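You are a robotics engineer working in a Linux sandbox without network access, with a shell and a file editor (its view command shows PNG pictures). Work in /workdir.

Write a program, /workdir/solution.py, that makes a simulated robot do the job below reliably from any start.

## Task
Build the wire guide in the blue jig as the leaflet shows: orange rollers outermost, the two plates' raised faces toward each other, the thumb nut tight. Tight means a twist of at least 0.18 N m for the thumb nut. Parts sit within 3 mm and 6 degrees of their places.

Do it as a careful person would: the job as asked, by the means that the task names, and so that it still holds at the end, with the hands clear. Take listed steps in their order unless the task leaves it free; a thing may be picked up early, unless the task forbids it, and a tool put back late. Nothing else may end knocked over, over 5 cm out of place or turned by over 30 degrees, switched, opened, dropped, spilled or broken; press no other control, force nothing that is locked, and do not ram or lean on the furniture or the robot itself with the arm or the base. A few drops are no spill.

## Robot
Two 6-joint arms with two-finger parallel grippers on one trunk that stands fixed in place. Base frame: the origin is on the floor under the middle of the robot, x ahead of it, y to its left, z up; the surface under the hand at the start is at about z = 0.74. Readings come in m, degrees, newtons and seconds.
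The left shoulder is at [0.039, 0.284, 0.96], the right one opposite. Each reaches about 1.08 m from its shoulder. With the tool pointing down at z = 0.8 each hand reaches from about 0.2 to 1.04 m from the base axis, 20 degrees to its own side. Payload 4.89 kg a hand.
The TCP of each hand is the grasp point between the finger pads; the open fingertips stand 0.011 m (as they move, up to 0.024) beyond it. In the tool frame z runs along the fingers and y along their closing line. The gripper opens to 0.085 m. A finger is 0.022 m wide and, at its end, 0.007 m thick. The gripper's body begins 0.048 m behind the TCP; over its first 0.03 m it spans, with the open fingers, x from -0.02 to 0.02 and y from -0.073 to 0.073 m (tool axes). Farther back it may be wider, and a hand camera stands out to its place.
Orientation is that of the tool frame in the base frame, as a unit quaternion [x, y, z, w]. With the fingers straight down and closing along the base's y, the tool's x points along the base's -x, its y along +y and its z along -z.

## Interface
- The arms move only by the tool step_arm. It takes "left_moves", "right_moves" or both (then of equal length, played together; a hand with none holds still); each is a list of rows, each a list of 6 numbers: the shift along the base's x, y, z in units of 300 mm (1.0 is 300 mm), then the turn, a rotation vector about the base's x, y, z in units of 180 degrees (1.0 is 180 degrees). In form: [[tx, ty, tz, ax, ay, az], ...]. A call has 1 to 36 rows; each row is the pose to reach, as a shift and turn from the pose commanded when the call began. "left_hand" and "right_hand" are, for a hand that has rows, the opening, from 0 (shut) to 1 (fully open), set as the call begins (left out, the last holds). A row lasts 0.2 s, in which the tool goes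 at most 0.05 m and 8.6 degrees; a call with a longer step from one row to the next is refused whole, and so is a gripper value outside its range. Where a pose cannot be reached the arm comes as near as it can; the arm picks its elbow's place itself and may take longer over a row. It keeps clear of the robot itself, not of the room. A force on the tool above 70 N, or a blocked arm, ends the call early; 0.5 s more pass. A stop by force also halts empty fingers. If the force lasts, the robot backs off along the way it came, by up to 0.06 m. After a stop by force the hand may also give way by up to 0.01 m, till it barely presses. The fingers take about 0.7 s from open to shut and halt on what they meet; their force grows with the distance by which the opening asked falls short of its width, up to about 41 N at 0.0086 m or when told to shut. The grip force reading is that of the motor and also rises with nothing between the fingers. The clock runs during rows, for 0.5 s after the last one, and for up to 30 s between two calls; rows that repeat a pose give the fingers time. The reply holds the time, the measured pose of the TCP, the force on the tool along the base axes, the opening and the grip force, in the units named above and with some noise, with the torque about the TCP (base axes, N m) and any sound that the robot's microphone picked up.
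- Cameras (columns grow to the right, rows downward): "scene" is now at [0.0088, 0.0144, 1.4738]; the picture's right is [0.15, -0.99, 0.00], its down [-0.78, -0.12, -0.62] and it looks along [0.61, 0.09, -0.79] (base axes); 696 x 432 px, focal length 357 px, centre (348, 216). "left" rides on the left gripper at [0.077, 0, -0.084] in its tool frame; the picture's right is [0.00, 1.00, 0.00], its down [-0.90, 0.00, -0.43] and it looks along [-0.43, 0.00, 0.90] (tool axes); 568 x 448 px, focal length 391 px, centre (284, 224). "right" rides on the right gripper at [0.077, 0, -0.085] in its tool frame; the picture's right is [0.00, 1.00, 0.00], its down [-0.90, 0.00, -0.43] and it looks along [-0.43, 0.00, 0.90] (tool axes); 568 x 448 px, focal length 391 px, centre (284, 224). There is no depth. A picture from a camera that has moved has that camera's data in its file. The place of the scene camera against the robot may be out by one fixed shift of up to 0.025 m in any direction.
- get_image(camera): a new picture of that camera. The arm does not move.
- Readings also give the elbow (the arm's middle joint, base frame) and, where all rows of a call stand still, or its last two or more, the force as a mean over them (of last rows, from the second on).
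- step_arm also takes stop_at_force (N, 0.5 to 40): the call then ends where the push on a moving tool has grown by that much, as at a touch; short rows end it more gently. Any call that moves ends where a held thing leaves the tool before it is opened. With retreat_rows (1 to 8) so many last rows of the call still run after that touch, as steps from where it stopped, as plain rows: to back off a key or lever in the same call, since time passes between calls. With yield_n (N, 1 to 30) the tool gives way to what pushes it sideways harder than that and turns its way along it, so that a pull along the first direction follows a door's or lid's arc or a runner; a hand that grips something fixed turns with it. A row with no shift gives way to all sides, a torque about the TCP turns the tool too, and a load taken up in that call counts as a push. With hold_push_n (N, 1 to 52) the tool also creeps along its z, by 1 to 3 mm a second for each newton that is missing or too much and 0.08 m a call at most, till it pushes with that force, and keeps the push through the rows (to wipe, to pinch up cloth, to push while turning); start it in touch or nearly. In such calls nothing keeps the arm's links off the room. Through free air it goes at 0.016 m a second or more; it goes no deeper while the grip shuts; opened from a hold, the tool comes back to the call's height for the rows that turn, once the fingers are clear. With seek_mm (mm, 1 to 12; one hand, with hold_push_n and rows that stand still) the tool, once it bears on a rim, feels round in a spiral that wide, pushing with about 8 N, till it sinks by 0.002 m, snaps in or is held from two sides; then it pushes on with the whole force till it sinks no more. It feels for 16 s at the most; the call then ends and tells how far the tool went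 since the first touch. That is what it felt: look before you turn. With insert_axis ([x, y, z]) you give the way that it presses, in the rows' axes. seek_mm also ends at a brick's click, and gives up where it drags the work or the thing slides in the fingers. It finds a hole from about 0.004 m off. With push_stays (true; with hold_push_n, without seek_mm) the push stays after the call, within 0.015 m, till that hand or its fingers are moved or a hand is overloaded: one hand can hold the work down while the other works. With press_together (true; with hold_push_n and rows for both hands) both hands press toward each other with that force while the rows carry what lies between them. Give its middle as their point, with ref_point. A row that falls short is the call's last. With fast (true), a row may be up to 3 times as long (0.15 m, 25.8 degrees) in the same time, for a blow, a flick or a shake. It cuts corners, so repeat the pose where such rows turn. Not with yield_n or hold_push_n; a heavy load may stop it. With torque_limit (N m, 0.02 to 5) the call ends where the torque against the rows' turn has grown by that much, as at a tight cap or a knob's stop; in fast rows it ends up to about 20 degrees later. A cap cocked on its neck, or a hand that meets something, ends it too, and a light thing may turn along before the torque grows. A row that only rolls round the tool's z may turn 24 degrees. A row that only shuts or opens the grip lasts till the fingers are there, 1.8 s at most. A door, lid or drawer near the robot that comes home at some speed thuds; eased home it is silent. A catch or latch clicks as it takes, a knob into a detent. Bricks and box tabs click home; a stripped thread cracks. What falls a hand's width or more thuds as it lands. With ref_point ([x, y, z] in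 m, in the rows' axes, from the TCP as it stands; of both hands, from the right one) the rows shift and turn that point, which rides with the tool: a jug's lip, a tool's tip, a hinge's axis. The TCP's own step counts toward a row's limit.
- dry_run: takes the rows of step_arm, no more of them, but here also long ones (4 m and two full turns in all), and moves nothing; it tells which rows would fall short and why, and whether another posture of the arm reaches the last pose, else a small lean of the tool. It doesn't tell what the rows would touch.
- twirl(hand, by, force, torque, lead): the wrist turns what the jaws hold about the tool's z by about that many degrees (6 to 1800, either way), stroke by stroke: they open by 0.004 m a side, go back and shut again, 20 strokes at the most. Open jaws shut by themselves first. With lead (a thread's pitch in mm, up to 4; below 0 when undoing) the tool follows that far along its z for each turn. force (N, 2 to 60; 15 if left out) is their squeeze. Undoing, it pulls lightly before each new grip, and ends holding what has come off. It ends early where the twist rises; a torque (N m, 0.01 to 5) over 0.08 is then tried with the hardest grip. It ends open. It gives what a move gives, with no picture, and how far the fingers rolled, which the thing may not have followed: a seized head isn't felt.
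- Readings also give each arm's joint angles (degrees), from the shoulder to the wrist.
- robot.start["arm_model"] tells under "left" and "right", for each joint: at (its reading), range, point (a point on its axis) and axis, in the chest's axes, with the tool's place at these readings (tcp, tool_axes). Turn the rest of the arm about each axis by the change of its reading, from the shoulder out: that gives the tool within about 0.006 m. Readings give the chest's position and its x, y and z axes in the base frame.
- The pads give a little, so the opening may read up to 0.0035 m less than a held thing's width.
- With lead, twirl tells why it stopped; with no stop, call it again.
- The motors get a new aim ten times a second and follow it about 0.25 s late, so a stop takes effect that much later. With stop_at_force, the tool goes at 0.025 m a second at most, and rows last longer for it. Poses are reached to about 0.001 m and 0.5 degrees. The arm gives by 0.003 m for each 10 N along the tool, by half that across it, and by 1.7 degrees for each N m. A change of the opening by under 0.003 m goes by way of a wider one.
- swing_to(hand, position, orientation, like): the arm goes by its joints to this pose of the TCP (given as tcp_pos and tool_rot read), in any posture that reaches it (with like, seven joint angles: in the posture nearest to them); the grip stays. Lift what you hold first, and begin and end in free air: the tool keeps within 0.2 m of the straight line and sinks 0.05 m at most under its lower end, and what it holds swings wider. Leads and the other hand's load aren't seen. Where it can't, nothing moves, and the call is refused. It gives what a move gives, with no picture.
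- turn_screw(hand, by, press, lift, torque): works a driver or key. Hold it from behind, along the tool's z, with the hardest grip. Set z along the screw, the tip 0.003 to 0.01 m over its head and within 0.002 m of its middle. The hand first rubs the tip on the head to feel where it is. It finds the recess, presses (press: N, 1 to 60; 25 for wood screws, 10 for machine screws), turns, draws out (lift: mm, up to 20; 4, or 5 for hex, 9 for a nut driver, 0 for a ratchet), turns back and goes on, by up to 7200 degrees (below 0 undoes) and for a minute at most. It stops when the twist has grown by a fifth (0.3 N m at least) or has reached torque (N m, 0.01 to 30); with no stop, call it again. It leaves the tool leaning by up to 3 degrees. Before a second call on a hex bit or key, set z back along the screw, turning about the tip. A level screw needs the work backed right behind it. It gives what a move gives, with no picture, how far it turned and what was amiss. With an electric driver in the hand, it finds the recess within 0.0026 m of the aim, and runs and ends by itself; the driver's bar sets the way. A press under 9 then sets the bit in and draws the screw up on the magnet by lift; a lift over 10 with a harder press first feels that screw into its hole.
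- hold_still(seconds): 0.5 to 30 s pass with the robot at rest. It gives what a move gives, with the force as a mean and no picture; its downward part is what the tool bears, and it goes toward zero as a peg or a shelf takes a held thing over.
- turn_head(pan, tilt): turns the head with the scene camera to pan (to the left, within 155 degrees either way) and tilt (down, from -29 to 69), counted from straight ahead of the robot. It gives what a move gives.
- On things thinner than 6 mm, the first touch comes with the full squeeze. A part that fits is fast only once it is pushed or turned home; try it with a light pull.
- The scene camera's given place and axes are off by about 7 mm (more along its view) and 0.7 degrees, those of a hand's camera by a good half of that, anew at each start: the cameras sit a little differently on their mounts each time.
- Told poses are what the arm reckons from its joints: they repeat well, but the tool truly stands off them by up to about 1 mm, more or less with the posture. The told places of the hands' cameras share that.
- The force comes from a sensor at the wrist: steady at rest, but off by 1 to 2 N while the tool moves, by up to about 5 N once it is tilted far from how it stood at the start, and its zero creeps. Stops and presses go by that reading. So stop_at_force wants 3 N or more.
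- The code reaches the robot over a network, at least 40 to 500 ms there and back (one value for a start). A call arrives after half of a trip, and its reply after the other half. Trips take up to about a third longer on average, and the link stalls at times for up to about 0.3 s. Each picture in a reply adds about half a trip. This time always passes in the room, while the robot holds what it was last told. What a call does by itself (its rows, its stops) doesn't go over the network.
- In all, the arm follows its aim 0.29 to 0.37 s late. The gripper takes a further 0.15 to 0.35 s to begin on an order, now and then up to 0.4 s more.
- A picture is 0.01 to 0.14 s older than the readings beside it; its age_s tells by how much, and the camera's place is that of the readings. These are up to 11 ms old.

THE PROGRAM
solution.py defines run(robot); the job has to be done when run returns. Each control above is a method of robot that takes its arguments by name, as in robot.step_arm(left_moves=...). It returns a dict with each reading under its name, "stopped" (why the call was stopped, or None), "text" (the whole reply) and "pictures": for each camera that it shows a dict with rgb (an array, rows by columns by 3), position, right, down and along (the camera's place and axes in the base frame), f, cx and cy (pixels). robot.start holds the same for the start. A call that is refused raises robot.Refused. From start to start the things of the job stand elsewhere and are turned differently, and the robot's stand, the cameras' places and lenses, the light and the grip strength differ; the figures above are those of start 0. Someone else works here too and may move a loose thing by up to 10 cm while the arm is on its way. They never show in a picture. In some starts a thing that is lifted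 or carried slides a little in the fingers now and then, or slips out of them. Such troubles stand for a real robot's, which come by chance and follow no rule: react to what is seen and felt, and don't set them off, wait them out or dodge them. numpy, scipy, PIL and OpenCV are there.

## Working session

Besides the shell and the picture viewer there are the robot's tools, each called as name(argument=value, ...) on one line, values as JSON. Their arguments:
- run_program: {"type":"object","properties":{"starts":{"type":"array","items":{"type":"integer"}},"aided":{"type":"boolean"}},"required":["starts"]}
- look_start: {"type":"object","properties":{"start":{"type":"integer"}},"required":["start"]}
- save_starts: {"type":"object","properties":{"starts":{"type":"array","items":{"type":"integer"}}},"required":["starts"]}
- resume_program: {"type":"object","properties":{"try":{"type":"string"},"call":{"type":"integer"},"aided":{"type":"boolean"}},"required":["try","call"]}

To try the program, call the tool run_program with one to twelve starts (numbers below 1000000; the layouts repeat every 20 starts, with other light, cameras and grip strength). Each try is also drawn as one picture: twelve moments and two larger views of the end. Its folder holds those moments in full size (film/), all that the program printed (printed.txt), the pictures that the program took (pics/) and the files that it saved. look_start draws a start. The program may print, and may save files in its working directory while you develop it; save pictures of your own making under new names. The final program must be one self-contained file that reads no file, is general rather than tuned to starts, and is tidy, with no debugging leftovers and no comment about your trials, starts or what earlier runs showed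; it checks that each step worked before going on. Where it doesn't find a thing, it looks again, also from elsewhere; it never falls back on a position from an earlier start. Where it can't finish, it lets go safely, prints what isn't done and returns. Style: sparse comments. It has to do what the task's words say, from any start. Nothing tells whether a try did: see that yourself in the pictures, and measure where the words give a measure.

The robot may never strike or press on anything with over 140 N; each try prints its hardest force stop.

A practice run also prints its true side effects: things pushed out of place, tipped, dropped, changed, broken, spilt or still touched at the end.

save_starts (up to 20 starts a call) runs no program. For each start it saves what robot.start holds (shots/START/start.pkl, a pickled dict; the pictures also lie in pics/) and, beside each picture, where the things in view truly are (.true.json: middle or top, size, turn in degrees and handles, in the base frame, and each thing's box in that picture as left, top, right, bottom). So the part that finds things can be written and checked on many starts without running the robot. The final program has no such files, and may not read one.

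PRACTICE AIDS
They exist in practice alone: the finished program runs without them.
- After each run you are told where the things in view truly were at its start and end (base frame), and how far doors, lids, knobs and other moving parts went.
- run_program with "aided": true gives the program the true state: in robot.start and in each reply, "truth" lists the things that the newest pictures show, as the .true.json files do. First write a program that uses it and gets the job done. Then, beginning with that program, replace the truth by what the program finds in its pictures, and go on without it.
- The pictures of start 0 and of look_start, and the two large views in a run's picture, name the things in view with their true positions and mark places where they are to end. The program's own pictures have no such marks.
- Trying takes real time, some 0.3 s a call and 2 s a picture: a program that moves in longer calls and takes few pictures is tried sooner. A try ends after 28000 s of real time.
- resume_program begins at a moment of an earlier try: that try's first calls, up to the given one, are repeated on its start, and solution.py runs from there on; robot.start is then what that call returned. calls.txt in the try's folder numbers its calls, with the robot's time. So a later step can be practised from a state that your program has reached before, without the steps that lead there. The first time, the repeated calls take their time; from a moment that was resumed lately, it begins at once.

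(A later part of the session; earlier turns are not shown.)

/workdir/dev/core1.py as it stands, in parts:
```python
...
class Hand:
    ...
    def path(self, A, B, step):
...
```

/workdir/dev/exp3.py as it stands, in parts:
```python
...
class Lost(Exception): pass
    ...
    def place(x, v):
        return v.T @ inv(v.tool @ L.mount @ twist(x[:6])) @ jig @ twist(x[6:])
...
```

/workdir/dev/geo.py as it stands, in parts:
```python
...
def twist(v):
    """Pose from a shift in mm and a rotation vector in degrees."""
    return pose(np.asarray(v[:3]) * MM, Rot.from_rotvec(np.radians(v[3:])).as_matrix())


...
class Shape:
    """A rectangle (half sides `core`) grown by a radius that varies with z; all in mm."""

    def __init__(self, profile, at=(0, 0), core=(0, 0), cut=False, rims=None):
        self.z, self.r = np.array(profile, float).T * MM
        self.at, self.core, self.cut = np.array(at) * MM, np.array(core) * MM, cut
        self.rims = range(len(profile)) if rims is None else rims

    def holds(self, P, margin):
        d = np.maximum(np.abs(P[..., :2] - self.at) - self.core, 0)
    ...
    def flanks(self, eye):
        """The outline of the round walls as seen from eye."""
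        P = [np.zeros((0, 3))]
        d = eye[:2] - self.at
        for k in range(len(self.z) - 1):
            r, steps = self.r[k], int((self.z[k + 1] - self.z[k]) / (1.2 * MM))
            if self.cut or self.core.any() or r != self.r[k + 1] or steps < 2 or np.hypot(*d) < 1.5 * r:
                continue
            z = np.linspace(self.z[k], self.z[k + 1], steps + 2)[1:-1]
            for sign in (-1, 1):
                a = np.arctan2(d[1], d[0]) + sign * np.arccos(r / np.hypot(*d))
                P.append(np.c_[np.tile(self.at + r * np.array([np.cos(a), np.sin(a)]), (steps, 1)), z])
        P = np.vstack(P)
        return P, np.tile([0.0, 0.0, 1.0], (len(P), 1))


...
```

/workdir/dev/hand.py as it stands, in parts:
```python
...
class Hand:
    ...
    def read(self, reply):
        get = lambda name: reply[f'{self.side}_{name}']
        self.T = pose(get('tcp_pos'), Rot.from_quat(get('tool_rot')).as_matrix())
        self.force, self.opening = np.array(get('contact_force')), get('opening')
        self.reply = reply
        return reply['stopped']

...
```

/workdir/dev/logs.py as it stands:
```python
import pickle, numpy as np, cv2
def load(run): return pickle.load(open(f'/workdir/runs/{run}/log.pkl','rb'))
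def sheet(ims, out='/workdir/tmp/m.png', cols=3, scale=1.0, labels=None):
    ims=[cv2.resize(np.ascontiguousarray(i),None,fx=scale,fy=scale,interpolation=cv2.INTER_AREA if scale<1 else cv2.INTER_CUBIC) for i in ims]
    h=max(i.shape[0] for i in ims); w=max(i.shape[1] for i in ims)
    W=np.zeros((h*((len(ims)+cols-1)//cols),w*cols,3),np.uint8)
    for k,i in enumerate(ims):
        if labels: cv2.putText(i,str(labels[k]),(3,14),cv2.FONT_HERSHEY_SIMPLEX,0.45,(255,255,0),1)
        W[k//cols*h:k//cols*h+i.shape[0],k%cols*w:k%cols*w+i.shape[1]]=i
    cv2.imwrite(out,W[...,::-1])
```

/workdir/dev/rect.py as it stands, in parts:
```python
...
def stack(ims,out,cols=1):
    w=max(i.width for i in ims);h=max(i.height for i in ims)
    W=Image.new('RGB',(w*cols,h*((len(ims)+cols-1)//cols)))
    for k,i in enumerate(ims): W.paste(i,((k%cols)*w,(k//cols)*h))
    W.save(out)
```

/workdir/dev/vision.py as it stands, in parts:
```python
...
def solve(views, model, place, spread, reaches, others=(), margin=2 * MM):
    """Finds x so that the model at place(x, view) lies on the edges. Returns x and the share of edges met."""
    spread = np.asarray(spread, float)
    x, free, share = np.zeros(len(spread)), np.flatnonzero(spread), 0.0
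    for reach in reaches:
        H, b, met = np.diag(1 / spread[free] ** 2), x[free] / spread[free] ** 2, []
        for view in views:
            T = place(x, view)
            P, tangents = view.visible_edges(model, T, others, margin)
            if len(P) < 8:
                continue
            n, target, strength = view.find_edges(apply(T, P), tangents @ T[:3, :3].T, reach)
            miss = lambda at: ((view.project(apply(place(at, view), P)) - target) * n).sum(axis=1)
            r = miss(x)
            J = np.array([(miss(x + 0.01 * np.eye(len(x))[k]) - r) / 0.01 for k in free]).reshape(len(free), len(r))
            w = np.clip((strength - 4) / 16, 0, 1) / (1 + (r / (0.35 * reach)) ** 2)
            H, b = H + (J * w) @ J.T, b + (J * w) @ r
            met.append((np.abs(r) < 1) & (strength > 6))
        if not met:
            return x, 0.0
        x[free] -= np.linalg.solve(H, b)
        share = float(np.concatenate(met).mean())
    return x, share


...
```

```bash
mkdir -p /workdir/src && cd /workdir/src && cat > a_geo.py <<'E'
"""Builds the wire guide in the blue jig: bolt, plate, pins, rollers, spacer, plate, thumb nut."""
from collections import namedtuple
from functools import lru_cache

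import cv2
import numpy as np
from scipy.optimize import least_squares
from scipy.spatial.transform import Rotation as Rot

MM = 0.001
TABLE = 0.74


# ---------------------------------------------------------------- poses

def pose(xyz=(0, 0, 0), rot=None):
    T = np.eye(4)
    T[:3, 3] = xyz
    if rot is not None:
        T[:3, :3] = rot
    return T


def turn(axis, degrees):
    return Rot.from_euler(axis, degrees, degrees=True).as_matrix()


def flat(x, y, z, yaw=0.0):
    return pose((x, y, z), turn('z', yaw))


def twist(v):
    """Pose from a shift in mm and a rotation vector in degrees."""
    return pose(np.asarray(v[:3]) * MM, Rot.from_rotvec(np.radians(v[3:])).as_matrix())


def raised(T, dz):
    return pose((0, 0, dz)) @ T


def apply(T, P):
    return np.asarray(P) @ T[:3, :3].T + T[:3, 3]


def inv(T):
    return pose(-T[:3, :3].T @ T[:3, 3], T[:3, :3].T)


def yaw_of(T):
    return np.degrees(np.arctan2(T[1, 0], T[0, 0]))


def tilt_of(T):
    return np.degrees(np.arccos(np.clip(T[2, 2], -1, 1)))


def wrap(degrees):
    return (degrees + 180) % 360 - 180


FLIP = pose(rot=turn('x', 180))


# ---------------------------------------------------------------- shapes

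class Shape:
    """A rectangle (half sides `core`) grown by a radius that varies with z; all in mm."""

    def __init__(self, profile, at=(0, 0), core=(0, 0), cut=False, rims=None):
        self.z, self.r = np.array(profile, float).T * MM
        self.at, self.core, self.cut = np.array(at) * MM, np.array(core) * MM, cut
        self.rims = range(len(profile)) if rims is None else rims

    def distance(self, P):
        d, z = np.abs(P[..., :2] - self.at) - self.core, P[..., 2]
        side = np.hypot(np.maximum(d[..., 0], 0), np.maximum(d[..., 1], 0)) + np.minimum(d.max(axis=-1), 0)
        side -= np.interp(z, self.z, self.r)
        if self.cut:
            return np.maximum(side, self.z[0] - z) if self.z[0] > 0 else side
        return np.maximum(side, np.maximum(self.z[0] - z, z - self.z[-1]))

    def rim(self, k):
        """Points and tangents round the k-th level."""
        r, P, N = self.r[k], [], []
        count = 3 if self.core.any() else int(np.clip(r / (0.6 * MM), 2, 10))
        for q, (sx, sy) in enumerate([(1, 1), (-1, 1), (-1, -1), (1, -1)]):
            a = (q + (np.arange(count) + 0.5) / count) * np.pi / 2
            corner = self.core * (sx, sy)
            N.append(np.c_[np.cos(a), np.sin(a)])
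            P.append(corner + r * N[-1])
            side = self.core * (-sy, sx) - corner
            steps = int(round(np.abs(side).sum() / (2.5 * MM)))
            if steps:
                N.append(np.tile([np.cos((q + 1) * np.pi / 2), np.sin((q + 1) * np.pi / 2)], (steps, 1)))
                P.append(corner + r * N[-1] + side * ((np.arange(steps) + 0.5) / steps)[:, None])
        P, N = np.vstack(P) + self.at, np.vstack(N)
        return np.c_[P, np.full(len(P), self.z[k])], np.c_[-N[:, 1], N[:, 0], np.zeros(len(N))]

    def flanks(self, eye):
        """The outline of the round walls as seen from eye."""
        P, d = [np.zeros((0, 3))], eye[:2] - self.at
        for k in range(len(self.z) - 1):
            r, steps = self.r[k], int((self.z[k + 1] - self.z[k]) / (1.2 * MM))
            if self.cut or self.core.any() or r != self.r[k + 1] or steps < 2 or np.hypot(*d) < 1.5 * r:
                continue
            z = np.linspace(self.z[k], self.z[k + 1], steps + 2)[1:-1]
            for sign in (-1, 1):
                a = np.arctan2(d[1], d[0]) + sign * np.arccos(r / np.hypot(*d))
                P.append(np.c_[np.tile(self.at + r * np.array([np.cos(a), np.sin(a)]), (steps, 1)), z])
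        P = np.vstack(P)
        return P, np.tile([0.0, 0.0, 1.0], (len(P), 1))


class Model:
    """Shapes joined and cut. `points` lie on its edges, `hull` on its outside, `body` within it."""

    def __init__(self, *shapes):
        self.shapes = shapes
        self.points, self.tangents = map(np.vstack, zip(*[s.rim(k) for s in shapes for k in s.rims]))
        self.hull = np.vstack([s.rim(k)[0] for s in shapes if not s.cut for k in range(len(s.z))])
        low, high = self.hull.min(axis=0), self.hull.max(axis=0)
        self.middle, self.height = (low + high) / 2, high[2]
        P = np.random.default_rng(0).uniform(low, high, (1500, 3))
        self.body = P[self.distance(P) < 0][:160]

    def distance(self, P):
        d = np.full(P.shape[:-1], np.inf)
        for s in self.shapes:
            d = np.maximum(d, -s.distance(P)) if s.cut else np.minimum(d, s.distance(P))
        return d

    def edges(self, eye):
        return map(np.vstack, zip((self.points, self.tangents), *[s.flanks(eye) for s in self.shapes]))


class Easel:
    """The leaflet: a sheet that rises backward from its foot at y = 0, solid underneath."""

    def __init__(self, half, depth, height):
        self.half, self.slope = half * MM, np.array([0, depth, height]) * MM
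        x, s = np.linspace(-self.half, self.half, 60), np.linspace(0, 1, 40)
        self.hull = np.vstack([self.on_sheet(x, 0), self.on_sheet(x, 1)] + [self.on_sheet(e, s) for e in x[[0, -1]]])
        self.hull = np.vstack([self.hull, self.hull * (1, 1, 0)])
        self.middle, self.height = self.slope / 2, self.slope[2]

    def on_sheet(self, x, s):
        return np.reshape(x, (-1, 1)) * np.array([1.0, 0, 0]) + np.reshape(s, (-1, 1)) * self.slope

    def distance(self, P):
        normal = np.cross((1, 0, 0), self.slope) / np.linalg.norm(self.slope)
        return np.max([P @ normal, np.abs(P[..., 0]) - self.half, P[..., 1] - self.slope[1], P[..., 2] - self.height], axis=0)


RAY = np.r_[np.arange(0.3, 4, 0.4), np.arange(4, 30, 1.0), np.arange(30, 90, 2.0)] * MM


def hidden(P, eye, model, T, margin=-0.1 * MM):
    d = eye - P
    d /= np.linalg.norm(d, axis=1, keepdims=True)
    return (model.distance(apply(inv(T), P[:, None] + d[:, None] * RAY[:, None])) < margin).any(axis=1)

E
cat > b_parts.py <<'E'

# ---------------------------------------------------------------- the things of the job (mm)

HOLES = (-8, 12, 34, 55)
BOLT_AT = -40.4
STAND_HOLES = (-40, 0, 40, 80)
STAND_POCKET = -80

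# width: across the place where it is gripped; tip: how far above its foot the fingertips end
Kind = namedtuple('Kind', 'name colour model width tip', defaults=(0, 0))

LEAFLET = Kind('leaflet', 'paper', Easel(212, 190, 267))
JIG = Kind('jig', 'blue', Model(
    Shape([(0, 6), (20, 6)], core=(99, 36)),
    Shape([(16, 0.3), (18, 0.3), (20, 2.3)], core=(74.1, 19.1), cut=True, rims=[2]),
    Shape([(10, 0.3), (16, 0.3)], at=(BOLT_AT, 0), core=(6, 6), cut=True, rims=[]),
    *[Shape([(20, 4.85), (22.5, 4.85)], at=(x, y)) for x in (-91.9, 91.9) for y in (-30, 30)]))
STAND = Kind('axle stand', 'yellow', Model(
    Shape([(0, 4.4), (20, 4.4)], core=(93.6, 13.6)),
    Shape([(12, 0.3), (19, 0.3), (20, 1.4)], at=(STAND_POCKET, 0), core=(6, 6), cut=True, rims=[2]),
    *[Shape([(4, 4.3), (19, 4.3), (20, 5.35)], at=(x, 0), cut=True, rims=[2]) for x in STAND_HOLES]))
PLATE = Kind('rail plate', 'pale', Model(
    Shape([(0, 2), (4, 2)], core=(72, 17)),
    Shape([(4, 9.4), (12, 9.4)], core=(61.6, 6.2)),
    Shape([(0, 3.1), (0.4, 2.75), (9, 2.75), (12, 5.55)], at=(BOLT_AT, 0), core=(10.6, 0), cut=True, rims=[1, 2, 3]),
    *[Shape([(0, 3), (0.4, 2.6), (9.1, 2.6), (12, 5.4)], at=(x, 0), cut=True, rims=[1, 2, 3]) for x in HOLES]), 31.2, 5.5)
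BOLT = Kind('bolt', 'pale', Model(
    Shape([(0, 0.3), (4.8, 0.3)], core=(5.55, 5.55)),
    Shape([(4.8, 2.45), (61.5, 2.45), (62.5, 1.5)], rims=[1, 2])), 4.9, 38)
PIN = Kind('axle pin', 'pale', Model(
    Shape([(0, 1.8), (0.7, 2.4), (9.4, 2.4), (11, 3.95), (39, 3.95), (40.6, 2.4), (49.3, 2.4), (50, 1.8)],
          rims=[1, 3, 4, 5, 6])), 7.9, 24)
ORANGE = Kind('orange roller', 'orange', Model(
    Shape([(0, 8.5), (0.5, 9), (9.5, 9), (12, 7.4), (14.5, 9), (23.5, 9), (24, 8.5)], rims=[1, 2, 4, 5]),
    Shape([(0, 4.9), (0.9, 4.2), (23.1, 4.2), (24, 4.9)], cut=True)), 18, 5)
WHITE = ORANGE._replace(name='white roller', colour='pale')
SPACER = Kind('spacer', 'red', Model(
    Shape([(0, 12.4), (0.5, 12.9), (25.5, 12.9), (26, 12.4)], rims=[1, 2]),
    Shape([(0, 4), (1.3, 2.8), (24.7, 2.8), (26, 4)], cut=True)), 25.8, 5)
NUT = Kind('thumb nut', 'yellow', Model(
    Shape([(0, 6), (5.6, 6)]),
    Shape([(5.6, 13.5), (15, 13.5), (16, 12.6)], rims=[0, 1]),
    Shape([(0, 3.4), (0.8, 2.6), (15.2, 2.6), (16, 3.4)], cut=True, rims=[0, 2, 3])), 26.4, 4)


class Thing:
    def __init__(self, kind, T):
        self.kind, self.model, self.T = kind, kind.model, T

    @property
    def centre(self):
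        return apply(self.T, self.model.middle)

    @property
    def hull(self):
        return apply(self.T, self.model.hull)

E
cat > c_gripper.py <<'E'

# ---------------------------------------------------------------- the gripper's shape

DOWN = pose(rot=turn('y', 180))


def hand_pose(xyz, yaw, lean=0.0):
    """Fingers down, the camera looking toward yaw; lean tips the fingers that way too."""
    return pose(xyz, turn('z', yaw) @ turn('y', -lean)) @ DOWN


def hand_yaw(T):
    return np.degrees(np.arctan2(-T[0, 1], T[1, 1]))


def tip_reach(opening):
    return float(np.interp(opening, [0, 0.021, 0.042, 0.064, 0.085], [24, 24, 22.2, 17.8, 11])) * MM


def finger_boxes(opening):
    """Boxes (x0, x1, y0, y1, z0, z1) round the fingers, in mm in the tool frame."""
    half, tip = opening / MM / 2, tip_reach(opening) / MM
    parts = [(11, half, half + 7.5, tip - 38, tip), (7, half + 7, half + 13, tip - 40, tip - 11),
             (19, half + 2, half + 20, -70, tip - 37), (14, half + 20, max(half + 36, 52), -70, tip - 41)]
    return [(-x, x, *sorted((s * y0, s * y1)), z0, z1) for x, y0, y1, z0, z1 in parts for s in (-1, 1)]


@lru_cache(64)
def hand_points(opening):
    """Points on the fingers, the palm, the camera and the wrist."""
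    body = [(-20, 20, -70, 70, -78, -48), (-42, 42, -50, 50, -170, -78), (40, 105, -25, 25, -115, -62),
            (-55, 55, -55, 55, -300, -170)]
    points = []
    for box in finger_boxes(opening) + body:
        step = 3 if box[5] > 0 else 5 if box[5] > -60 else 8 if box[5] > -100 else 20
        axes = [np.linspace(a, b, int(np.ceil((b - a) / step)) + 1) for a, b in zip(box[::2], box[1::2])]
        P = np.stack(np.meshgrid(*axes), -1).reshape(-1, 3)
        points.append(P[((P == P.min(axis=0)) | (P == P.max(axis=0))).any(axis=1)])
    return np.vstack(points) * MM


def gaps(poses, points, things):
    """For each pose, how far the points that ride with it stay from the things and the table."""
    boxes = [(t, inv(t.T), t.hull.min(axis=0) - 0.02, t.hull.max(axis=0) + 0.02) for t in things]
    out = []
    for T in poses:
        P = apply(T, points)
        low, high = P.min(axis=0), P.max(axis=0)
        gap = min(0.02, low[2] - TABLE)
        for thing, back, a, b in boxes:
            if (a < high).all() and (b > low).all():
                near = P[((P > a) & (P < b)).all(axis=1)]
                gap = thing.model.distance(apply(back, near)).min(initial=gap)
        out.append(gap)
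    return np.array(out)

E
cat > d_vision.py <<'E'

# ---------------------------------------------------------------- seeing

HUES = {'red': (-2, 14), 'orange': (22.5, 10.5), 'yellow': (48, 15), 'blue': (220, 30)}


class View:
    """A picture of a hand's camera. Its clues tell by colour: 1 for it, -1 against, 0 for hidden or explained."""

    def __init__(self, picture, tool, mount, opening):
        self.soft = cv2.GaussianBlur(picture['rgb'].astype(np.float32), (0, 0), 0.7)
        self.f, self.centre = picture['f'], np.array([picture['cx'], picture['cy']]) - 0.5
        self.tool, self.T = tool, tool @ mount
        fingers = [np.stack(np.meshgrid(*np.reshape(box, (3, 2)) * MM), -1).reshape(-1, 3) for box in finger_boxes(opening)]
        self.fingers = np.max([self.outline(apply(tool, P), 0) for P in fingers], axis=0)
        self.finger_gap = cv2.distanceTransform(1 - self.fingers, cv2.DIST_L2, 3)
        self.sort_colours()

    @property
    def eye(self):
        return self.T[:3, 3]

    def project(self, P):
        Q = apply(inv(self.T), P)
        return self.centre + self.f * Q[..., :2] / np.maximum(Q[..., 2:], 0.01)

    def on_plane(self, uv, z):
        d = np.c_[(uv - self.centre) / self.f, np.ones(len(uv))] @ self.T[:3, :3].T
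        return self.eye + d * (z - self.eye[2]) / np.minimum(d[:, 2:], -1e-3)

    def sample(self, image, uv):
        uv = uv.astype(np.float32)
        return cv2.remap(image, uv[..., 0], uv[..., 1], cv2.INTER_LINEAR)

    def outline(self, P, grow):
        mask = np.zeros(self.soft.shape[:2], np.uint8)
        P = P[(P - self.eye) @ self.T[:3, 2] > 0.01]
        if len(P) > 2:
            cv2.fillConvexPoly(mask, cv2.convexHull(np.round(self.project(P)).astype(np.int32)), 1)
        return cv2.dilate(mask, np.ones((2 * grow + 1,) * 2, np.uint8))

    def sort_colours(self):
        free = self.finger_gap > 14
        sat = cv2.cvtColor(self.soft, cv2.COLOR_RGB2HSV)[..., 1]
        grey = np.median(self.soft[free & (sat < max(0.3, np.quantile(sat[free], 0.1)))], axis=0)
        hue, sat, val = cv2.split(cv2.cvtColor(self.soft / grey, cv2.COLOR_RGB2HSV))
        size = int(0.07 * self.f / (self.eye[2] - TABLE))
        ground = np.where(free, cv2.GaussianBlur(val, (0, 0), 2.5), val.max())
        ground = cv2.morphologyEx(ground, cv2.MORPH_OPEN, np.ones((size, size), np.uint8))
        masks = {name: (sat > 0.4) & (np.abs(wrap(hue - middle)) < half) for name, (middle, half) in HUES.items()}
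        masks['pale'] = (sat < 0.3) & (val > 1.35 * ground)
        self.clues = {name: cv2.GaussianBlur(2 * mask.astype(np.float32) - 1, (0, 0), 1) * free for name, mask in masks.items()}

    def explain(self, thing):
        rest = 1 - self.outline(thing.hull, 4)
        for colour in self.clues if thing.kind is LEAFLET else {thing.kind.colour, 'pale'}:
            self.clues[colour] *= rest

    def visible_edges(self, model, T, others=(), margin=12):
        P, tangents = model.edges(apply(inv(T), self.eye))
        Q = apply(T, P)
        ok = self.sample(self.finger_gap, self.project(Q)[None])[0] > margin
        for other, at in [(model, T)] + [(t.model, t.T) for t in others]:
            ok[ok] = ~hidden(Q[ok], self.eye, other, at)
        return P[ok], tangents[ok]

    def find_edges(self, P, tangents, reach):
        """For each point: the normal in the picture, the nearest strong edge along it and its strength."""
        uv = self.project(P)
        t = self.project(P + 1e-4 * tangents) - uv
        t /= np.linalg.norm(t, axis=1, keepdims=True) + 1e-9
        n = np.c_[-t[:, 1], t[:, 0]]
        s = np.arange(-reach - 1, reach + 1.01, 0.5)
        line = uv[:, None] + n[:, None] * s[:, None]
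        profile = sum(self.sample(self.soft, line + k * t[:, None]) for k in (-1, 0, 1)) / 3
        g = np.linalg.norm(profile[:, 2:] - profile[:, :-2], axis=2)
        left, mid, right, s = g[:, :-2], g[:, 1:-1], g[:, 2:], s[2:-2]
        rank = np.where((mid >= left) & (mid > right), np.sqrt(mid) * np.exp(-0.5 * (s / (0.8 * reach)) ** 2), 0)
        i, k = np.arange(len(P)), rank.argmax(axis=1)
        a, b, c = left[i, k], mid[i, k], right[i, k]
        shift = s[k] + 0.25 * np.clip((c - a) / np.maximum(2 * b - a - c, 1e-6), -1, 1)
        return n, uv + n * shift[:, None], np.where(rank[i, k] > 0, b, 0)


def solve(views, model, place, spread, reaches, **sight):
    """Finds x so that the model at place(x, view) lies on the edges. Returns x and the share of edges met."""
    spread = np.asarray(spread, float)
    x, free, share = np.zeros(len(spread)), np.flatnonzero(spread), 0.0
    for reach in reaches:
        H, b, met = np.diag(1 / spread[free] ** 2), x[free] / spread[free] ** 2, []
        for view in views:
            T = place(x, view)
            P, tangents = view.visible_edges(model, T, **sight)
            if len(P) < 8:
                continue
            n, target, strength = view.find_edges(apply(T, P), tangents @ T[:3, :3].T, reach)
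            r, *nudged = [((view.project(apply(place(at, view), P)) - target) * n).sum(axis=1)
                          for at in [x, *(x + 0.01 * np.eye(len(x))[free])]]
            J = (np.array(nudged) - r) / 0.01
            w = np.clip((strength - 4) / 16, 0, 1) / (1 + (r / (0.35 * reach)) ** 2)
            H, b = H + (J * w) @ J.T, b + (J * w) @ r
            met.append((np.abs(r) < 1) & (strength > 6))
        if not met:
            return x, 0.0
        x[free] -= np.linalg.solve(H, b)
        share = float(np.concatenate(met).mean())
    return x, share


def fit(views, model, T, spread, reaches=(5, 4, 3, 2, 2, 1.5), frame=None, **sight):
    """Refines the pose T by the edges; spread tells how far it may shift (mm) and turn (degrees) in `frame`."""
    frame = pose(apply(T, model.middle)) if frame is None else frame
    local = inv(frame) @ T
    x, share = solve(views, model, lambda x, view: frame @ twist(x) @ local, spread, reaches, **sight)
    return frame @ twist(x) @ local, share


def support(views, colour, poses, P, weight=1.0):
    """For each pose, the mean clue under the points P, summed over the views."""
    Q = P @ poses[:, :3, :3].transpose(0, 2, 1) + poses[:, None, :3, 3]
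    return sum((view.sample(view.clues[colour], view.project(Q)) * weight).mean(axis=1) for view in views)


def climb(score, starts, spread, middle, rounds=40):
    """Improves each of the poses by random steps about `middle`. Returns them and their scores, best first."""
    rng, poses = np.random.default_rng(0), np.array(starts)
    best = score(poses)
    for scale in np.geomspace(1, 0.08, rounds):
        step, trial = rng.normal(size=(len(poses), 6)) * spread * scale, poses.copy()
        trial[:, :3, :3] = Rot.from_rotvec(np.radians(step[:, 3:])).as_matrix() @ poses[:, :3, :3]
        trial[:, :3, 3] += (poses[:, :3, :3] - trial[:, :3, :3]) @ middle + step[:, :3] * MM
        new = score(trial)
        poses[new > best], best = trial[new > best], np.maximum(new, best)
    order = np.argsort(-best)
    return poses[order], best[order]


def match(views, kind, starts, spread):
    """Moves the starts onto the kind's colour."""
    return climb(lambda poses: support(views, kind.colour, poses, kind.model.body), starts, spread, kind.model.middle)


def find_leaflet(views):
    """Its foot is a bright edge of the right length that ends on dark table at both sides."""
    values = [view.soft.mean(axis=2) for view in views]
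    dark, bright = np.quantile(values, [0.5, 0.97])
    for view, value in zip(views, values):
        paper = np.clip((value - (dark + bright) / 2) * 4 / (bright - dark), -1, 1)
        view.clues['paper'] = (cv2.GaussianBlur(paper, (0, 0), 1.5) * (view.finger_gap > 14)).astype(np.float32)
    sheet = LEAFLET.model
    x, s = np.linspace(-1, 1, 40) * (sheet.half - 0.006), np.linspace(0.015, 0.15, 12)
    inside = np.vstack([sheet.on_sheet(x, 0.012), sheet.on_sheet(x[0], s), sheet.on_sheet(x[-1], s)])
    outside = inside + np.repeat([(0, -0.008, -0.003), (-0.011, 0, 0), (0.011, 0, 0)], [40, 12, 12], axis=0)
    P, weight = np.vstack([inside, outside]), np.repeat([1, -1], len(inside))
    rng = np.random.default_rng(0)
    edge = np.vstack([v.on_plane(np.argwhere(np.diff(v.clues['paper'], axis=0) > 0.3)[:, ::-1], TABLE) for v in views])
    if not len(edge):
        return None
    starts = np.array([flat(*p, rng.uniform(-135, -45)) for p in rng.choice(edge, 6000)])
    rate = lambda poses: support(views, 'paper', poses, P, weight)
    poses, scores = climb(rate, starts[np.argsort(-rate(starts))[:60]], [6, 40, 0, 0, 0, 2], np.zeros(3), 120)
    return Thing(LEAFLET, poses[0]) if scores[0] > 0.5 else None


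def blobs(views, kind, z):
    """Places at height z where a patch of the kind's colour is large enough to be part of it."""
    least, places = 0.15 * np.prod(np.sort(np.ptp(kind.model.hull, axis=0))[::2]), [np.zeros((0, 3))]
    for view in views:
        _, _, stats, centres = cv2.connectedComponentsWithStats((view.clues[kind.colour] > 0.3).astype(np.uint8))
        P = view.on_plane(centres[1:], z)
        area = stats[1:, cv2.CC_STAT_AREA] * (np.linalg.norm(P - view.eye, axis=1) / view.f) ** 2
        places.append(P[(area > least) & (np.linalg.norm(P - view.eye, axis=1) < 0.7)])
    return np.vstack(places)


def twins(kind, T):
    """Poses that cover the same pixels as T."""
    middle = pose(kind.model.middle)
    turns = [np.eye(4), flat(0, 0, 0, 180)] if kind in (STAND, PLATE) else [np.eye(4)]
    if kind is PLATE:
        turns += [A @ FLIP for A in turns]
    return [T @ middle @ A @ inv(middle) for A in turns]


def find(views, kind):
    """Finds all things of a kind that stand on the table, best first, and marks them as explained."""
    found, long = [], kind in (JIG, STAND, PLATE)
    while len(found) < 6:
        places = blobs(views, kind, TABLE + kind.model.height / 2)
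        if not len(places):
            break
        starts = [flat(x, y, TABLE, yaw) for x, y, _ in places for yaw in range(0, 180, 12 if long else 45)]
        poses, scores = match(views, kind, starts, [15, 15, 0, 0, 0, 8] if long else [5, 5, 0, 0, 0, 0])
        if scores[0] < 0.4:
            break
        fits = [fit(views, kind.model, T, [3, 3, 0, 0, 0, 2 * long]) for T in twins(kind, poses[0])]
        T, share = max(fits, key=lambda f: f[1])
        found.append(Thing(kind, T))
        found[-1].score, found[-1].share = scores[0], share
        for view in views:
            view.explain(found[-1])
    return found

E
cd /workdir && cat > dev/ns.py <<'E'
import sys, glob, os, time; sys.path.insert(0,'/workdir/dev')
from logs import *
for f in sorted(glob.glob('/workdir/src/[a-y]_*.py')): exec(compile(open(f).read(), f, 'exec'))
def mk(e, mount=None):
    v=View(e['pic'],e['tool'],e['mount'] if mount is None else mount,e['opening']); v.rgb=np.ascontiguousarray(e['pic']['rgb']); return v
def crop(v,P,r,scale=4,draw=None):
    c=v.project(np.array(P)); M=np.array([[scale,0,r*scale-c[0]*scale],[0,scale,r*scale-c[1]*scale]])
    im=cv2.warpAffine(v.rgb,M,(int(2*r*scale),int(2*r*scale)),flags=cv2.INTER_CUBIC)
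    if draw is not None:
        for q in v.project(draw)@M[:,:2].T+M[:,2]: cv2.circle(im,tuple(np.round(q).astype(int)),1,(0,255,0),-1)
    return im
NAME={'square head bolt':BOLT,'rail plate':PLATE,'axle pin':PIN,'orange roller':ORANGE,'white roller':WHITE,'spacer':SPACER,'thumb nut':NUT,'axle stand':STAND,'leaflet':LEAFLET}
def paint(v):
    im=(v.rgb*0.5).astype(np.uint8)
    for c,col in dict(red=(255,0,0),orange=(255,140,0),yellow=(255,255,0),blue=(0,80,255),pale=(0,255,255)).items():
        im[v.clues[c]>0.3]=col
    im[v.clues['pale']==0]//=2
    return im
E
cat > dev/t_survey.py <<'E'
exec(open('/workdir/dev/ns.py').read())
S=pickle.load(open('/workdir/tmp/survey.pkl','rb'))
for k in S:
    if len(sys.argv)>1 and k not in sys.argv[1:]: continue
    t0=time.time()
    mount=[e for e in S[k] if 'find' in e['tag']][0]['mount']
    if k=='009_start17': mount=S[k][0]['mount']
    es=[e for e in S[k] if e['tag']=='survey']
    views=[mk(e,mount) for e in es]
    truth={}
    for e in es:
        for t in e['truth']: truth[(t['name'],tuple(t['centre']))]=t
    leaf=find_leaflet(views)
    lt=[t for t in truth.values() if t['name']=='leaflet'][0]
    print('==',k,'leaflet',None if leaf is None else (np.round((leaf.centre-lt['centre'])*1000,1),round(yaw_of(leaf.T)-lt['yaw'],1)))
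    for v in views: v.explain(leaf)
    ims=[paint(v) for v in views]
    for kind in (JIG,STAND,PLATE,ORANGE,SPACER,NUT,WHITE):
        fs=find(views,kind); ts=[t for t in truth.values() if NAME[t['name']] is kind]
        s=''
        for f in fs:
            if kind is JIG: s+=f' [{f.centre.round(3)} {yaw_of(f.T):.1f} sc {f.score:.2f} sh {f.share:.2f}]'; continue
            t=min(ts,key=lambda t:np.linalg.norm(f.centre-t['centre'])); d=np.linalg.norm(f.centre-t['centre'])*1000
            bad=d>4 or (kind in (PLATE,STAND) and (abs(wrap(yaw_of(f.T)-t['yaw']))>3 or abs(tilt_of(f.T)-t['tilt'])>5))
            s+=f" [{d:.1f} sc {f.score:.2f} sh {f.share:.2f}{' BAD %s %.0f/%.0f'%(f.centre.round(3),wrap(yaw_of(f.T)-t['yaw']),tilt_of(f.T)-t['tilt']) if bad else ''}]"
        print('  ',kind.name,s,'' if kind is JIG or len(fs)==len(ts) else 'COUNT')
        if kind is STAND and fs:
            for x in STAND_HOLES:
                for v in views: v.explain(Thing(PIN,fs[0].T@flat(x*MM,0,0.004)))
            for v in views: v.explain(Thing(BOLT,fs[0].T@flat(STAND_POCKET*MM,0,0.012)))
    print('   time',round(time.time()-t0,1))
    sheet(ims,cols=3,scale=0.9)
E
python3 dev/t_survey.py 008_start5 009_start11
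```

```text
== 008_start5 leaflet (array([2.9, 1.3, 0.5]), np.float64(-0.3))
   jig  [[0.61  0.08  0.751] 89.9 sc 2.99 sh 0.85] 
   axle stand  [1.1 sc 2.40 sh 0.89] 
   rail plate  [1.8 sc 2.96 sh 0.51 BAD [0.689 0.281 0.746] 179/0] [2.3 sc 1.70 sh 0.46 BAD [0.453 0.284 0.746] 4/180] [485.7 sc 0.51 sh 0.27 BAD [0.847 0.74  0.746] -70/0] COUNT
   orange roller  [0.8 sc 3.28 sh 0.77] [0.4 sc 1.98 sh 0.77] 
   spacer  [0.5 sc 1.77 sh 0.83] 
   thumb nut  [0.7 sc 3.18 sh 0.83] 
   white roller  [0.4 sc 1.97 sh 0.86] [1.0 sc 1.33 sh 0.87] 
   time 8.5
== 009_start11 leaflet (array([2.6, 2.4, 0.5]), np.float64(0.3))
   jig  [[0.61  0.181 0.751] 89.9 sc 2.95 sh 0.76] 
   axle stand  [1.2 sc 3.06 sh 0.87] 
   rail plate  [0.5 sc 2.41 sh 0.65] [0.9 sc 1.92 sh 0.78] [838.5 sc 0.46 sh 0.29 BAD [ 0.415 -0.482  0.746] -50/180] COUNT
   orange roller  [2.0 sc 2.76 sh 0.73] [1.0 sc 2.46 sh 0.77] 
   spacer  [1.6 sc 3.68 sh 0.83] 
   thumb nut  [1.2 sc 1.94 sh 0.85] 
   white roller  [1.2 sc 2.48 sh 0.74] [1.8 sc 1.73 sh 0.79] [480.2 sc 1.00 sh 0.17 BAD [ 0.733 -0.476  0.752] -160/0] [463.9 sc 0.78 sh 0.46 BAD [ 0.704 -0.472  0.752] -160/0] COUNT
   time 8.4
```

View /workdir/tmp/m.png

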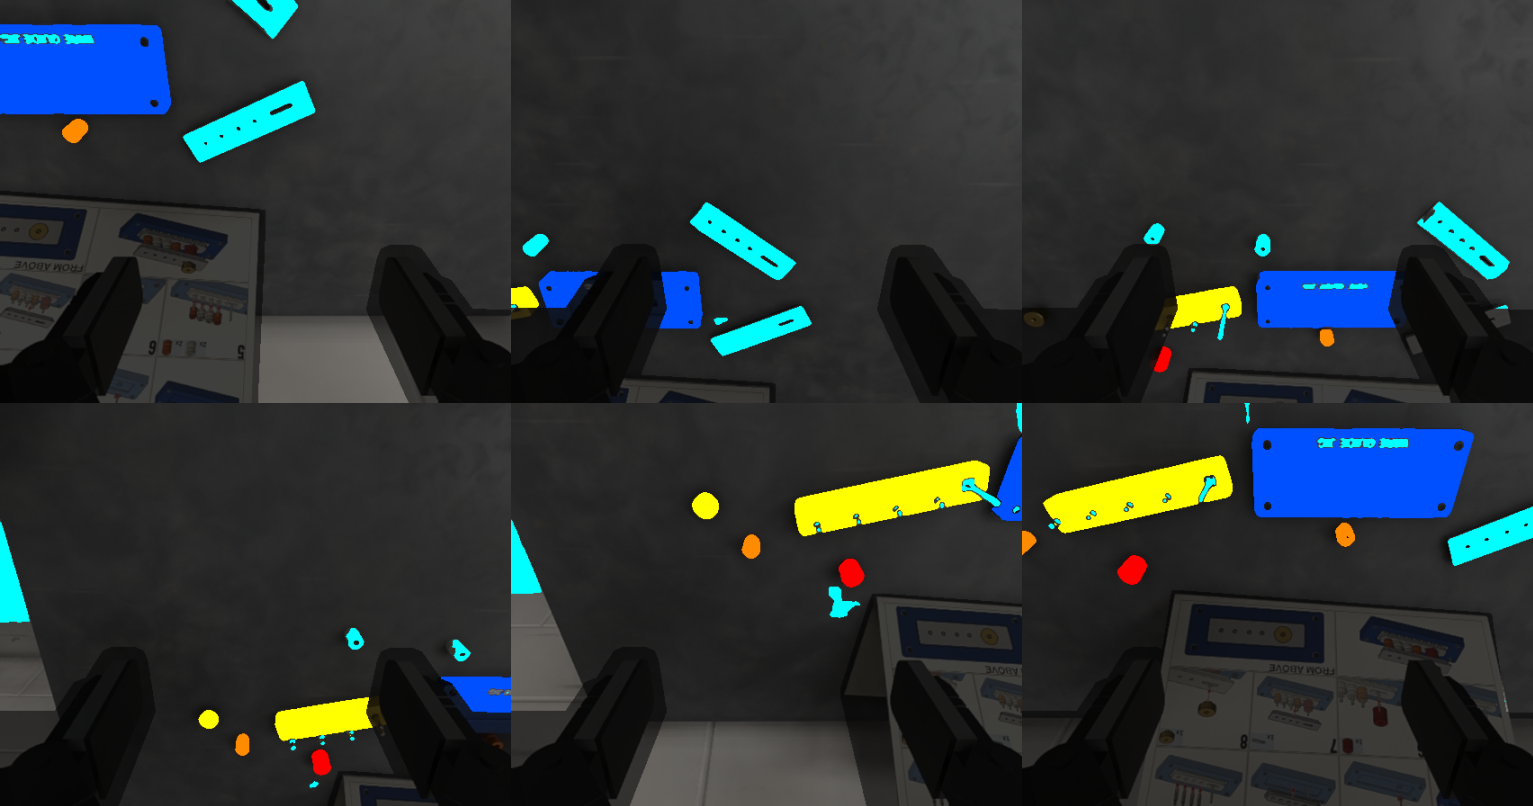

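```bash
cd /workdir && cat > dev/t1.py <<'E'
exec(open('/workdir/dev/ns.py').read())
S=pickle.load(open('/workdir/tmp/survey.pkl','rb'))
k='008_start5'
mount=[e for e in S[k] if 'find' in e['tag']][0]['mount']
es=[e for e in S[k] if e['tag']=='survey']
views=[mk(e,mount) for e in es]
ims=[]
for t in es[5]['truth']:
    if t['name']!='rail plate': continue
    T=flat(*t['centre'],t['yaw'])@(FLIP if t['tilt']>90 else np.eye(4))@pose((0,0,-0.006))
    for U in twins(PLATE,T):
        print([ (round(fit(views,PLATE.model,twist([0,0,0,0,0,0])@U@twist([0,0,0,0,0,a]),[3,3,0,0,0,2])[1],2)) for a in (0,2,-2,4,-4)])
    poses,sc=match(views,PLATE,[flat(*T[:2,3],TABLE,y) for y in range(0,180,12)],[15,15,0,0,0,8]); print(poses[0][:3,3]-T[:3,3],yaw_of(poses[0]),t['yaw'],sc[:4])
    for v in views:
        P,_=v.visible_edges(PLATE.model,T)
        if len(P)>60:
            ims.append(crop(v,T[:3,3],100,2,apply(T,P))); r=v.rgb; v.rgb=paint(v); ims.append(crop(v,T[:3,3],100,2)); v.rgb=r
sheet(ims,cols=4)
E
python3 dev/t1.py
```

```text
[0.73, 0.73, 0.73, 0.73, 0.74]
[0.55, 0.55, 0.56, 0.55, 0.57]
[0.66, 0.66, 0.67, 0.42, 0.42]
[0.62, 0.61, 0.64, 0.51, 0.46]
[ 0.00491695 -0.00314757  0.        ] 98.94947670195616 -84.0 [1.6818597 1.6759984 1.6755139 1.6723515]
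[0.73, 0.73, 0.73, 0.73, 0.73]
[0.59, 0.59, 0.6, 0.59, 0.6]
[0.33, 0.32, 0.31, 0.29, 0.26]
[0.27, 0.27, 0.25, 0.27, 0.27]
[ 0.00722946 -0.00487957 -0.012     ] 69.26031336692427 -110.0 [2.9573607 2.940832  2.9373968 2.9167607]
```

View /workdir/tmp/m.png

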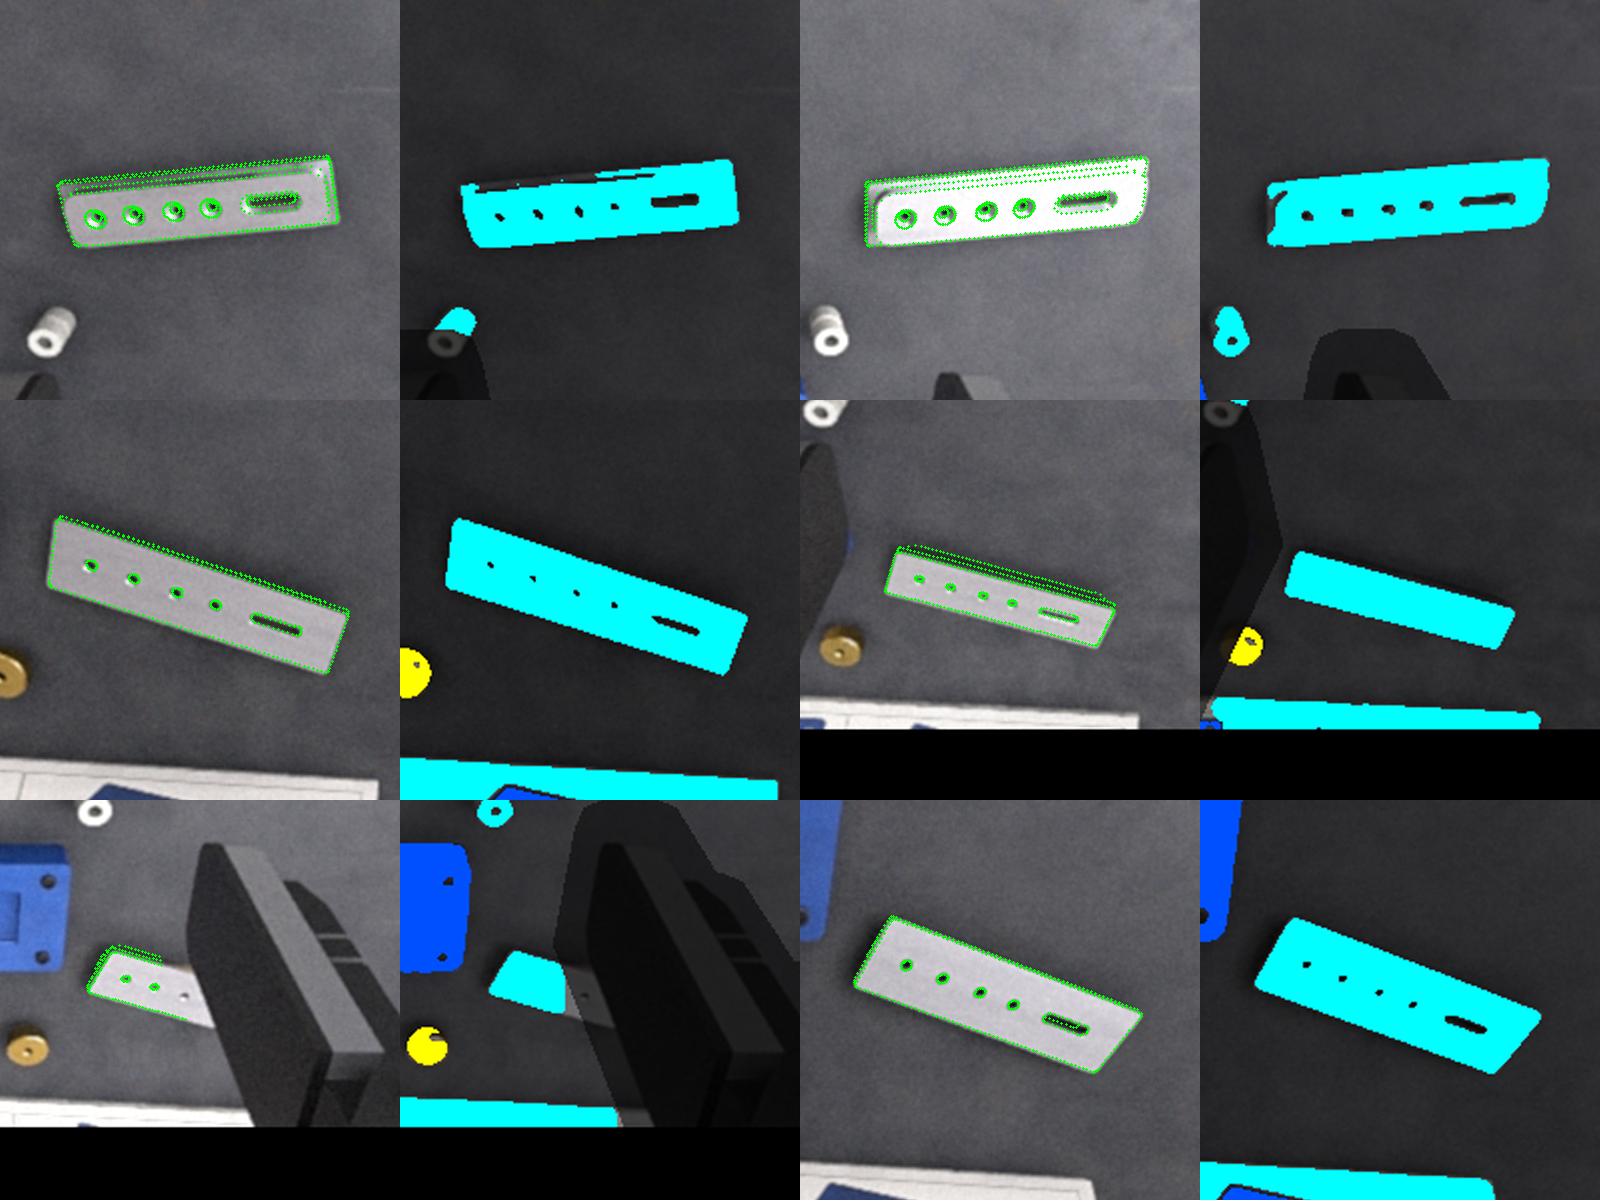

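```bash
cd /workdir && python3 - <<'E'
import re
p='src/d_vision.py'; s=open(p).read()
s=s.replace("masks['pale'] = (sat < 0.3) & (val > 1.35 * ground)","masks['pale'] = (sat < 0.3) & (val > 1.35 * np.maximum(ground, 0.8))")
s=s.replace('''    """Moves the starts onto the kind's colour."""
    return climb(lambda poses: support(views, kind.colour, poses, kind.model.body), starts, spread, kind.model.middle)''','''    """Moves the starts onto the kind's colour; of a plate only the upper face is bright."""
    P = kind.model.body * (1, 1, 0) + (0, 0, kind.model.height) if kind is PLATE else kind.model.body
    return climb(lambda poses: support(views, kind.colour, poses, P), starts, spread, kind.model.middle)''')
s=s.replace("fits = [fit(views, kind.model, T, [3, 3, 0, 0, 0, 2 * long]) for T in twins(kind, poses[0])]","""fits = [fit(views, kind.model, T @ flat(0, dy, 0), [3, 3, 0, 0, 0, 2 * long]) for T in twins(kind, poses[0])
                for dy in ((-0.002, 0.002) if long else (0,))]""")
open(p,'w').write(s)
E
python3 dev/t_survey.py
```

```text
== 007_start1 leaflet (array([ 3.1, -2.2,  0.5]), np.float64(-0.4))
   jig  [[0.661 0.079 0.751] 89.8 sc 2.79 sh 0.73] 
   axle stand  [1.1 sc 2.95 sh 0.83] 
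   rail plate  [1.7 sc 2.71 sh 0.68] [0.8 sc 2.68 sh 0.72] [418.9 sc 0.41 sh 0.25 BAD [0.851 0.741 0.746] -75/0] COUNT
   orange roller  [1.1 sc 3.87 sh 0.69] [0.7 sc 2.62 sh 0.76] 
   spacer  [0.4 sc 3.03 sh 0.75] 
   thumb nut  [0.6 sc 1.95 sh 0.79] 
   white roller  [1.2 sc 2.83 sh 0.75] [0.7 sc 1.86 sh 0.83] [500.7 sc 0.75 sh 0.19 BAD [ 0.947 -0.57   0.752] -115/0] COUNT
   time 11.8
== 008_start2 leaflet (array([ 3.8, -0.7,  0.5]), np.float64(-0.6))
   jig  [[0.711 0.18  0.751] 90.0 sc 3.30 sh 0.89] 
   axle stand  [1.2 sc 3.39 sh 0.93] 
   rail plate  [1.9 sc 2.13 sh 0.82] [0.4 sc 2.09 sh 0.86] [796.4 sc 0.51 sh 0.28 BAD [ 0.425 -0.48   0.746] -98/180] COUNT
   orange roller  [1.8 sc 3.06 sh 0.87] [1.8 sc 1.94 sh 0.92] 
   spacer  [1.5 sc 3.50 sh 0.89] 
   thumb nut  [1.2 sc 2.64 sh 0.85] 
   white roller  [0.5 sc 2.35 sh 0.86] [1.5 sc 1.43 sh 0.95] [505.0 sc 1.00 sh 0.17 BAD [ 0.736 -0.478  0.752] 36/0] [488.2 sc 0.80 sh 0.36 BAD [ 0.706 -0.473  0.752] 126/0] COUNT
   time 9.9
== 008_start3 leaflet (array([3.6, 0.3, 0.5]), np.float64(0.1))
   jig  [[0.611 0.23  0.751] 90.0 sc 2.73 sh 0.87] 
   axle stand  [1.2 sc 3.41 sh 0.94] 
   rail plate  [0.9 sc 1.85 sh 0.70] [5.0 sc 1.50 sh 0.67 BAD [0.538 0.444 0.746] -180/-0] 
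   orange roller  [1.2 sc 3.72 sh 0.79] [0.6 sc 1.72 sh 0.87] 
   spacer  [0.9 sc 2.95 sh 0.86] 
   thumb nut  [1.4 sc 2.79 sh 0.88] [731.7 sc 0.44 sh 0.59 BAD [ 0.248 -0.425  0.748] 17/0] COUNT
   white roller  [0.5 sc 3.34 sh 0.91] [0.8 sc 1.58 sh 0.92] [460.5 sc 0.98 sh 0.09 BAD [ 0.293 -0.427  0.752] 4/0] [360.1 sc 0.98 sh 0.13 BAD [ 0.606 -0.427  0.752] -68/0] [469.9 sc 0.77 sh 0.24 BAD [ 0.271 -0.427  0.752] 49/0] [373.0 sc 0.76 sh 0.20 BAD [ 0.583 -0.427  0.752] 22/0] COUNT
   time 7.5
== 008_start5 leaflet (array([2.9, 1.3, 0.5]), np.float64(-0.3))
   jig  [[0.61  0.08  0.751] 89.9 sc 2.99 sh 0.84] 
   axle stand  [1.1 sc 2.40 sh 0.90] 
   rail plate  [0.6 sc 3.12 sh 0.73] [0.8 sc 1.66 sh 0.73] [479.8 sc 0.52 sh 0.26 BAD [0.84  0.737 0.746] -70/0] COUNT
   orange roller  [0.8 sc 3.28 sh 0.77] [0.4 sc 1.98 sh 0.77] 
   spacer  [0.5 sc 1.77 sh 0.83] 
   thumb nut  [0.7 sc 3.18 sh 0.83] 
   white roller  [0.4 sc 1.85 sh 0.87] [1.0 sc 1.31 sh 0.87] 
   time 9.1
== 009_start10 leaflet (array([0.7, 0.1, 0.5]), np.float64(0.7))
   jig  [[0.71  0.18  0.751] 90.2 sc 3.31 sh 0.73] 
   axle stand  [0.3 sc 3.42 sh 0.68] 
   rail plate  [0.9 sc 2.79 sh 0.69] [0.7 sc 1.80 sh 0.80] [910.3 sc 0.46 sh 0.31 BAD [ 0.4   -0.483  0.746] 33/180] COUNT
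   orange roller  [0.5 sc 3.92 sh 0.73] [0.1 sc 2.83 sh 0.60] 
   spacer  [0.7 sc 3.42 sh 0.63] 
   thumb nut  [0.9 sc 2.85 sh 0.76] 
   white roller  [0.3 sc 2.70 sh 0.63] [1.9 sc 1.48 sh 0.59] [404.8 sc 1.00 sh 0.31 BAD [ 0.72  -0.479  0.752] -66/0] [398.4 sc 0.81 sh 0.36 BAD [ 0.69  -0.479  0.752] -111/0] COUNT
   time 9.5
== 009_start11 leaflet (array([2.6, 2.4, 0.5]), np.float64(0.3))
   jig  [[0.61  0.181 0.751] 90.0 sc 2.95 sh 0.78] 
   axle stand  [1.2 sc 3.06 sh 0.87] 
   rail plate  [0.0 sc 2.44 sh 0.73] [0.9 sc 1.89 sh 0.78] [833.2 sc 0.52 sh 0.28 BAD [ 0.418 -0.477  0.746] 128/180] COUNT
   orange roller  [2.0 sc 2.76 sh 0.73] [1.0 sc 2.46 sh 0.77] 
   spacer  [1.6 sc 3.68 sh 0.83] 
   thumb nut  [1.2 sc 1.94 sh 0.85] 
   white roller  [1.2 sc 2.47 sh 0.74] [1.8 sc 1.70 sh 0.80] [476.4 sc 0.99 sh 0.29 BAD [ 0.728 -0.475  0.752] 155/0] [462.1 sc 0.70 sh 0.27 BAD [ 0.699 -0.473  0.752] -115/0] [476.8 sc 0.42 sh 0.14 BAD [ 0.741 -0.467  0.752] 155/0] COUNT
   time 8.8
== 009_start12 leaflet (array([ 1.8, -0.2,  0.5]), np.float64(-0.1))
   jig  [[0.609 0.13  0.751] 90.0 sc 3.10 sh 0.87] 
   axle stand  [0.7 sc 3.00 sh 0.86] 
   rail plate  [0.6 sc 2.56 sh 0.84] [2.7 sc 1.70 sh 0.80 BAD [0.465 0.315 0.746] 0/180] [890.2 sc 0.57 sh 0.24 BAD [ 0.816 -0.527  0.746] -101/0] [857.1 sc 0.50 sh 0.29 BAD [ 0.617 -0.528  0.746] -102/180] COUNT
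   orange roller  [0.8 sc 3.51 sh 0.83] [0.6 sc 1.94 sh 0.77] 
   spacer  [0.8 sc 1.96 sh 0.82] 
   thumb nut  [0.2 sc 2.47 sh 0.76] 
   white roller  [1.0 sc 2.56 sh 0.85] [0.2 sc 1.68 sh 0.81] 
   time 9.6
== 009_start13 leaflet (array([3. , 0.9, 0.5]), np.float64(-0.1))
   jig  [[0.61  0.229 0.751] 89.9 sc 2.75 sh 0.77] 
   axle stand  [0.3 sc 2.96 sh 0.62] 
   rail plate  [0.9 sc 1.84 sh 0.68] [0.9 sc 1.01 sh 0.74] 
   orange roller  [0.3 sc 3.92 sh 0.72] [0.3 sc 3.49 sh 0.74] 
   spacer  [1.1 sc 1.96 sh 0.72] 
   thumb nut  [0.7 sc 1.47 sh 0.78] [477.5 sc 0.48 sh 0.56 BAD [ 0.246 -0.429  0.748] 48/0] COUNT
   white roller  [0.6 sc 2.67 sh 0.71] [0.8 sc 1.61 sh 0.67] [596.1 sc 0.99 sh 0.11 BAD [ 0.599 -0.43   0.752] 50/0] [650.7 sc 0.98 sh 0.10 BAD [ 0.284 -0.429  0.752] -30/0] [597.2 sc 0.78 sh 0.10 BAD [ 0.578 -0.427  0.752] 95/0] [652.2 sc 0.50 sh 0.25 BAD [ 0.268 -0.428  0.752] 60/0] COUNT
   time 6.7Traceback (most recent call last):
  File "/workdir/dev/t_survey.py", line 14, in <module>
    lt=[t for t in truth.values() if t['name']=='leaflet'][0]
       ~~~~~~~~~~~~~~~~~~~~~~~~~~~~~~~~~~~~~~~~~~~~~~~~~~~^^^
IndexError: list index out of range
```

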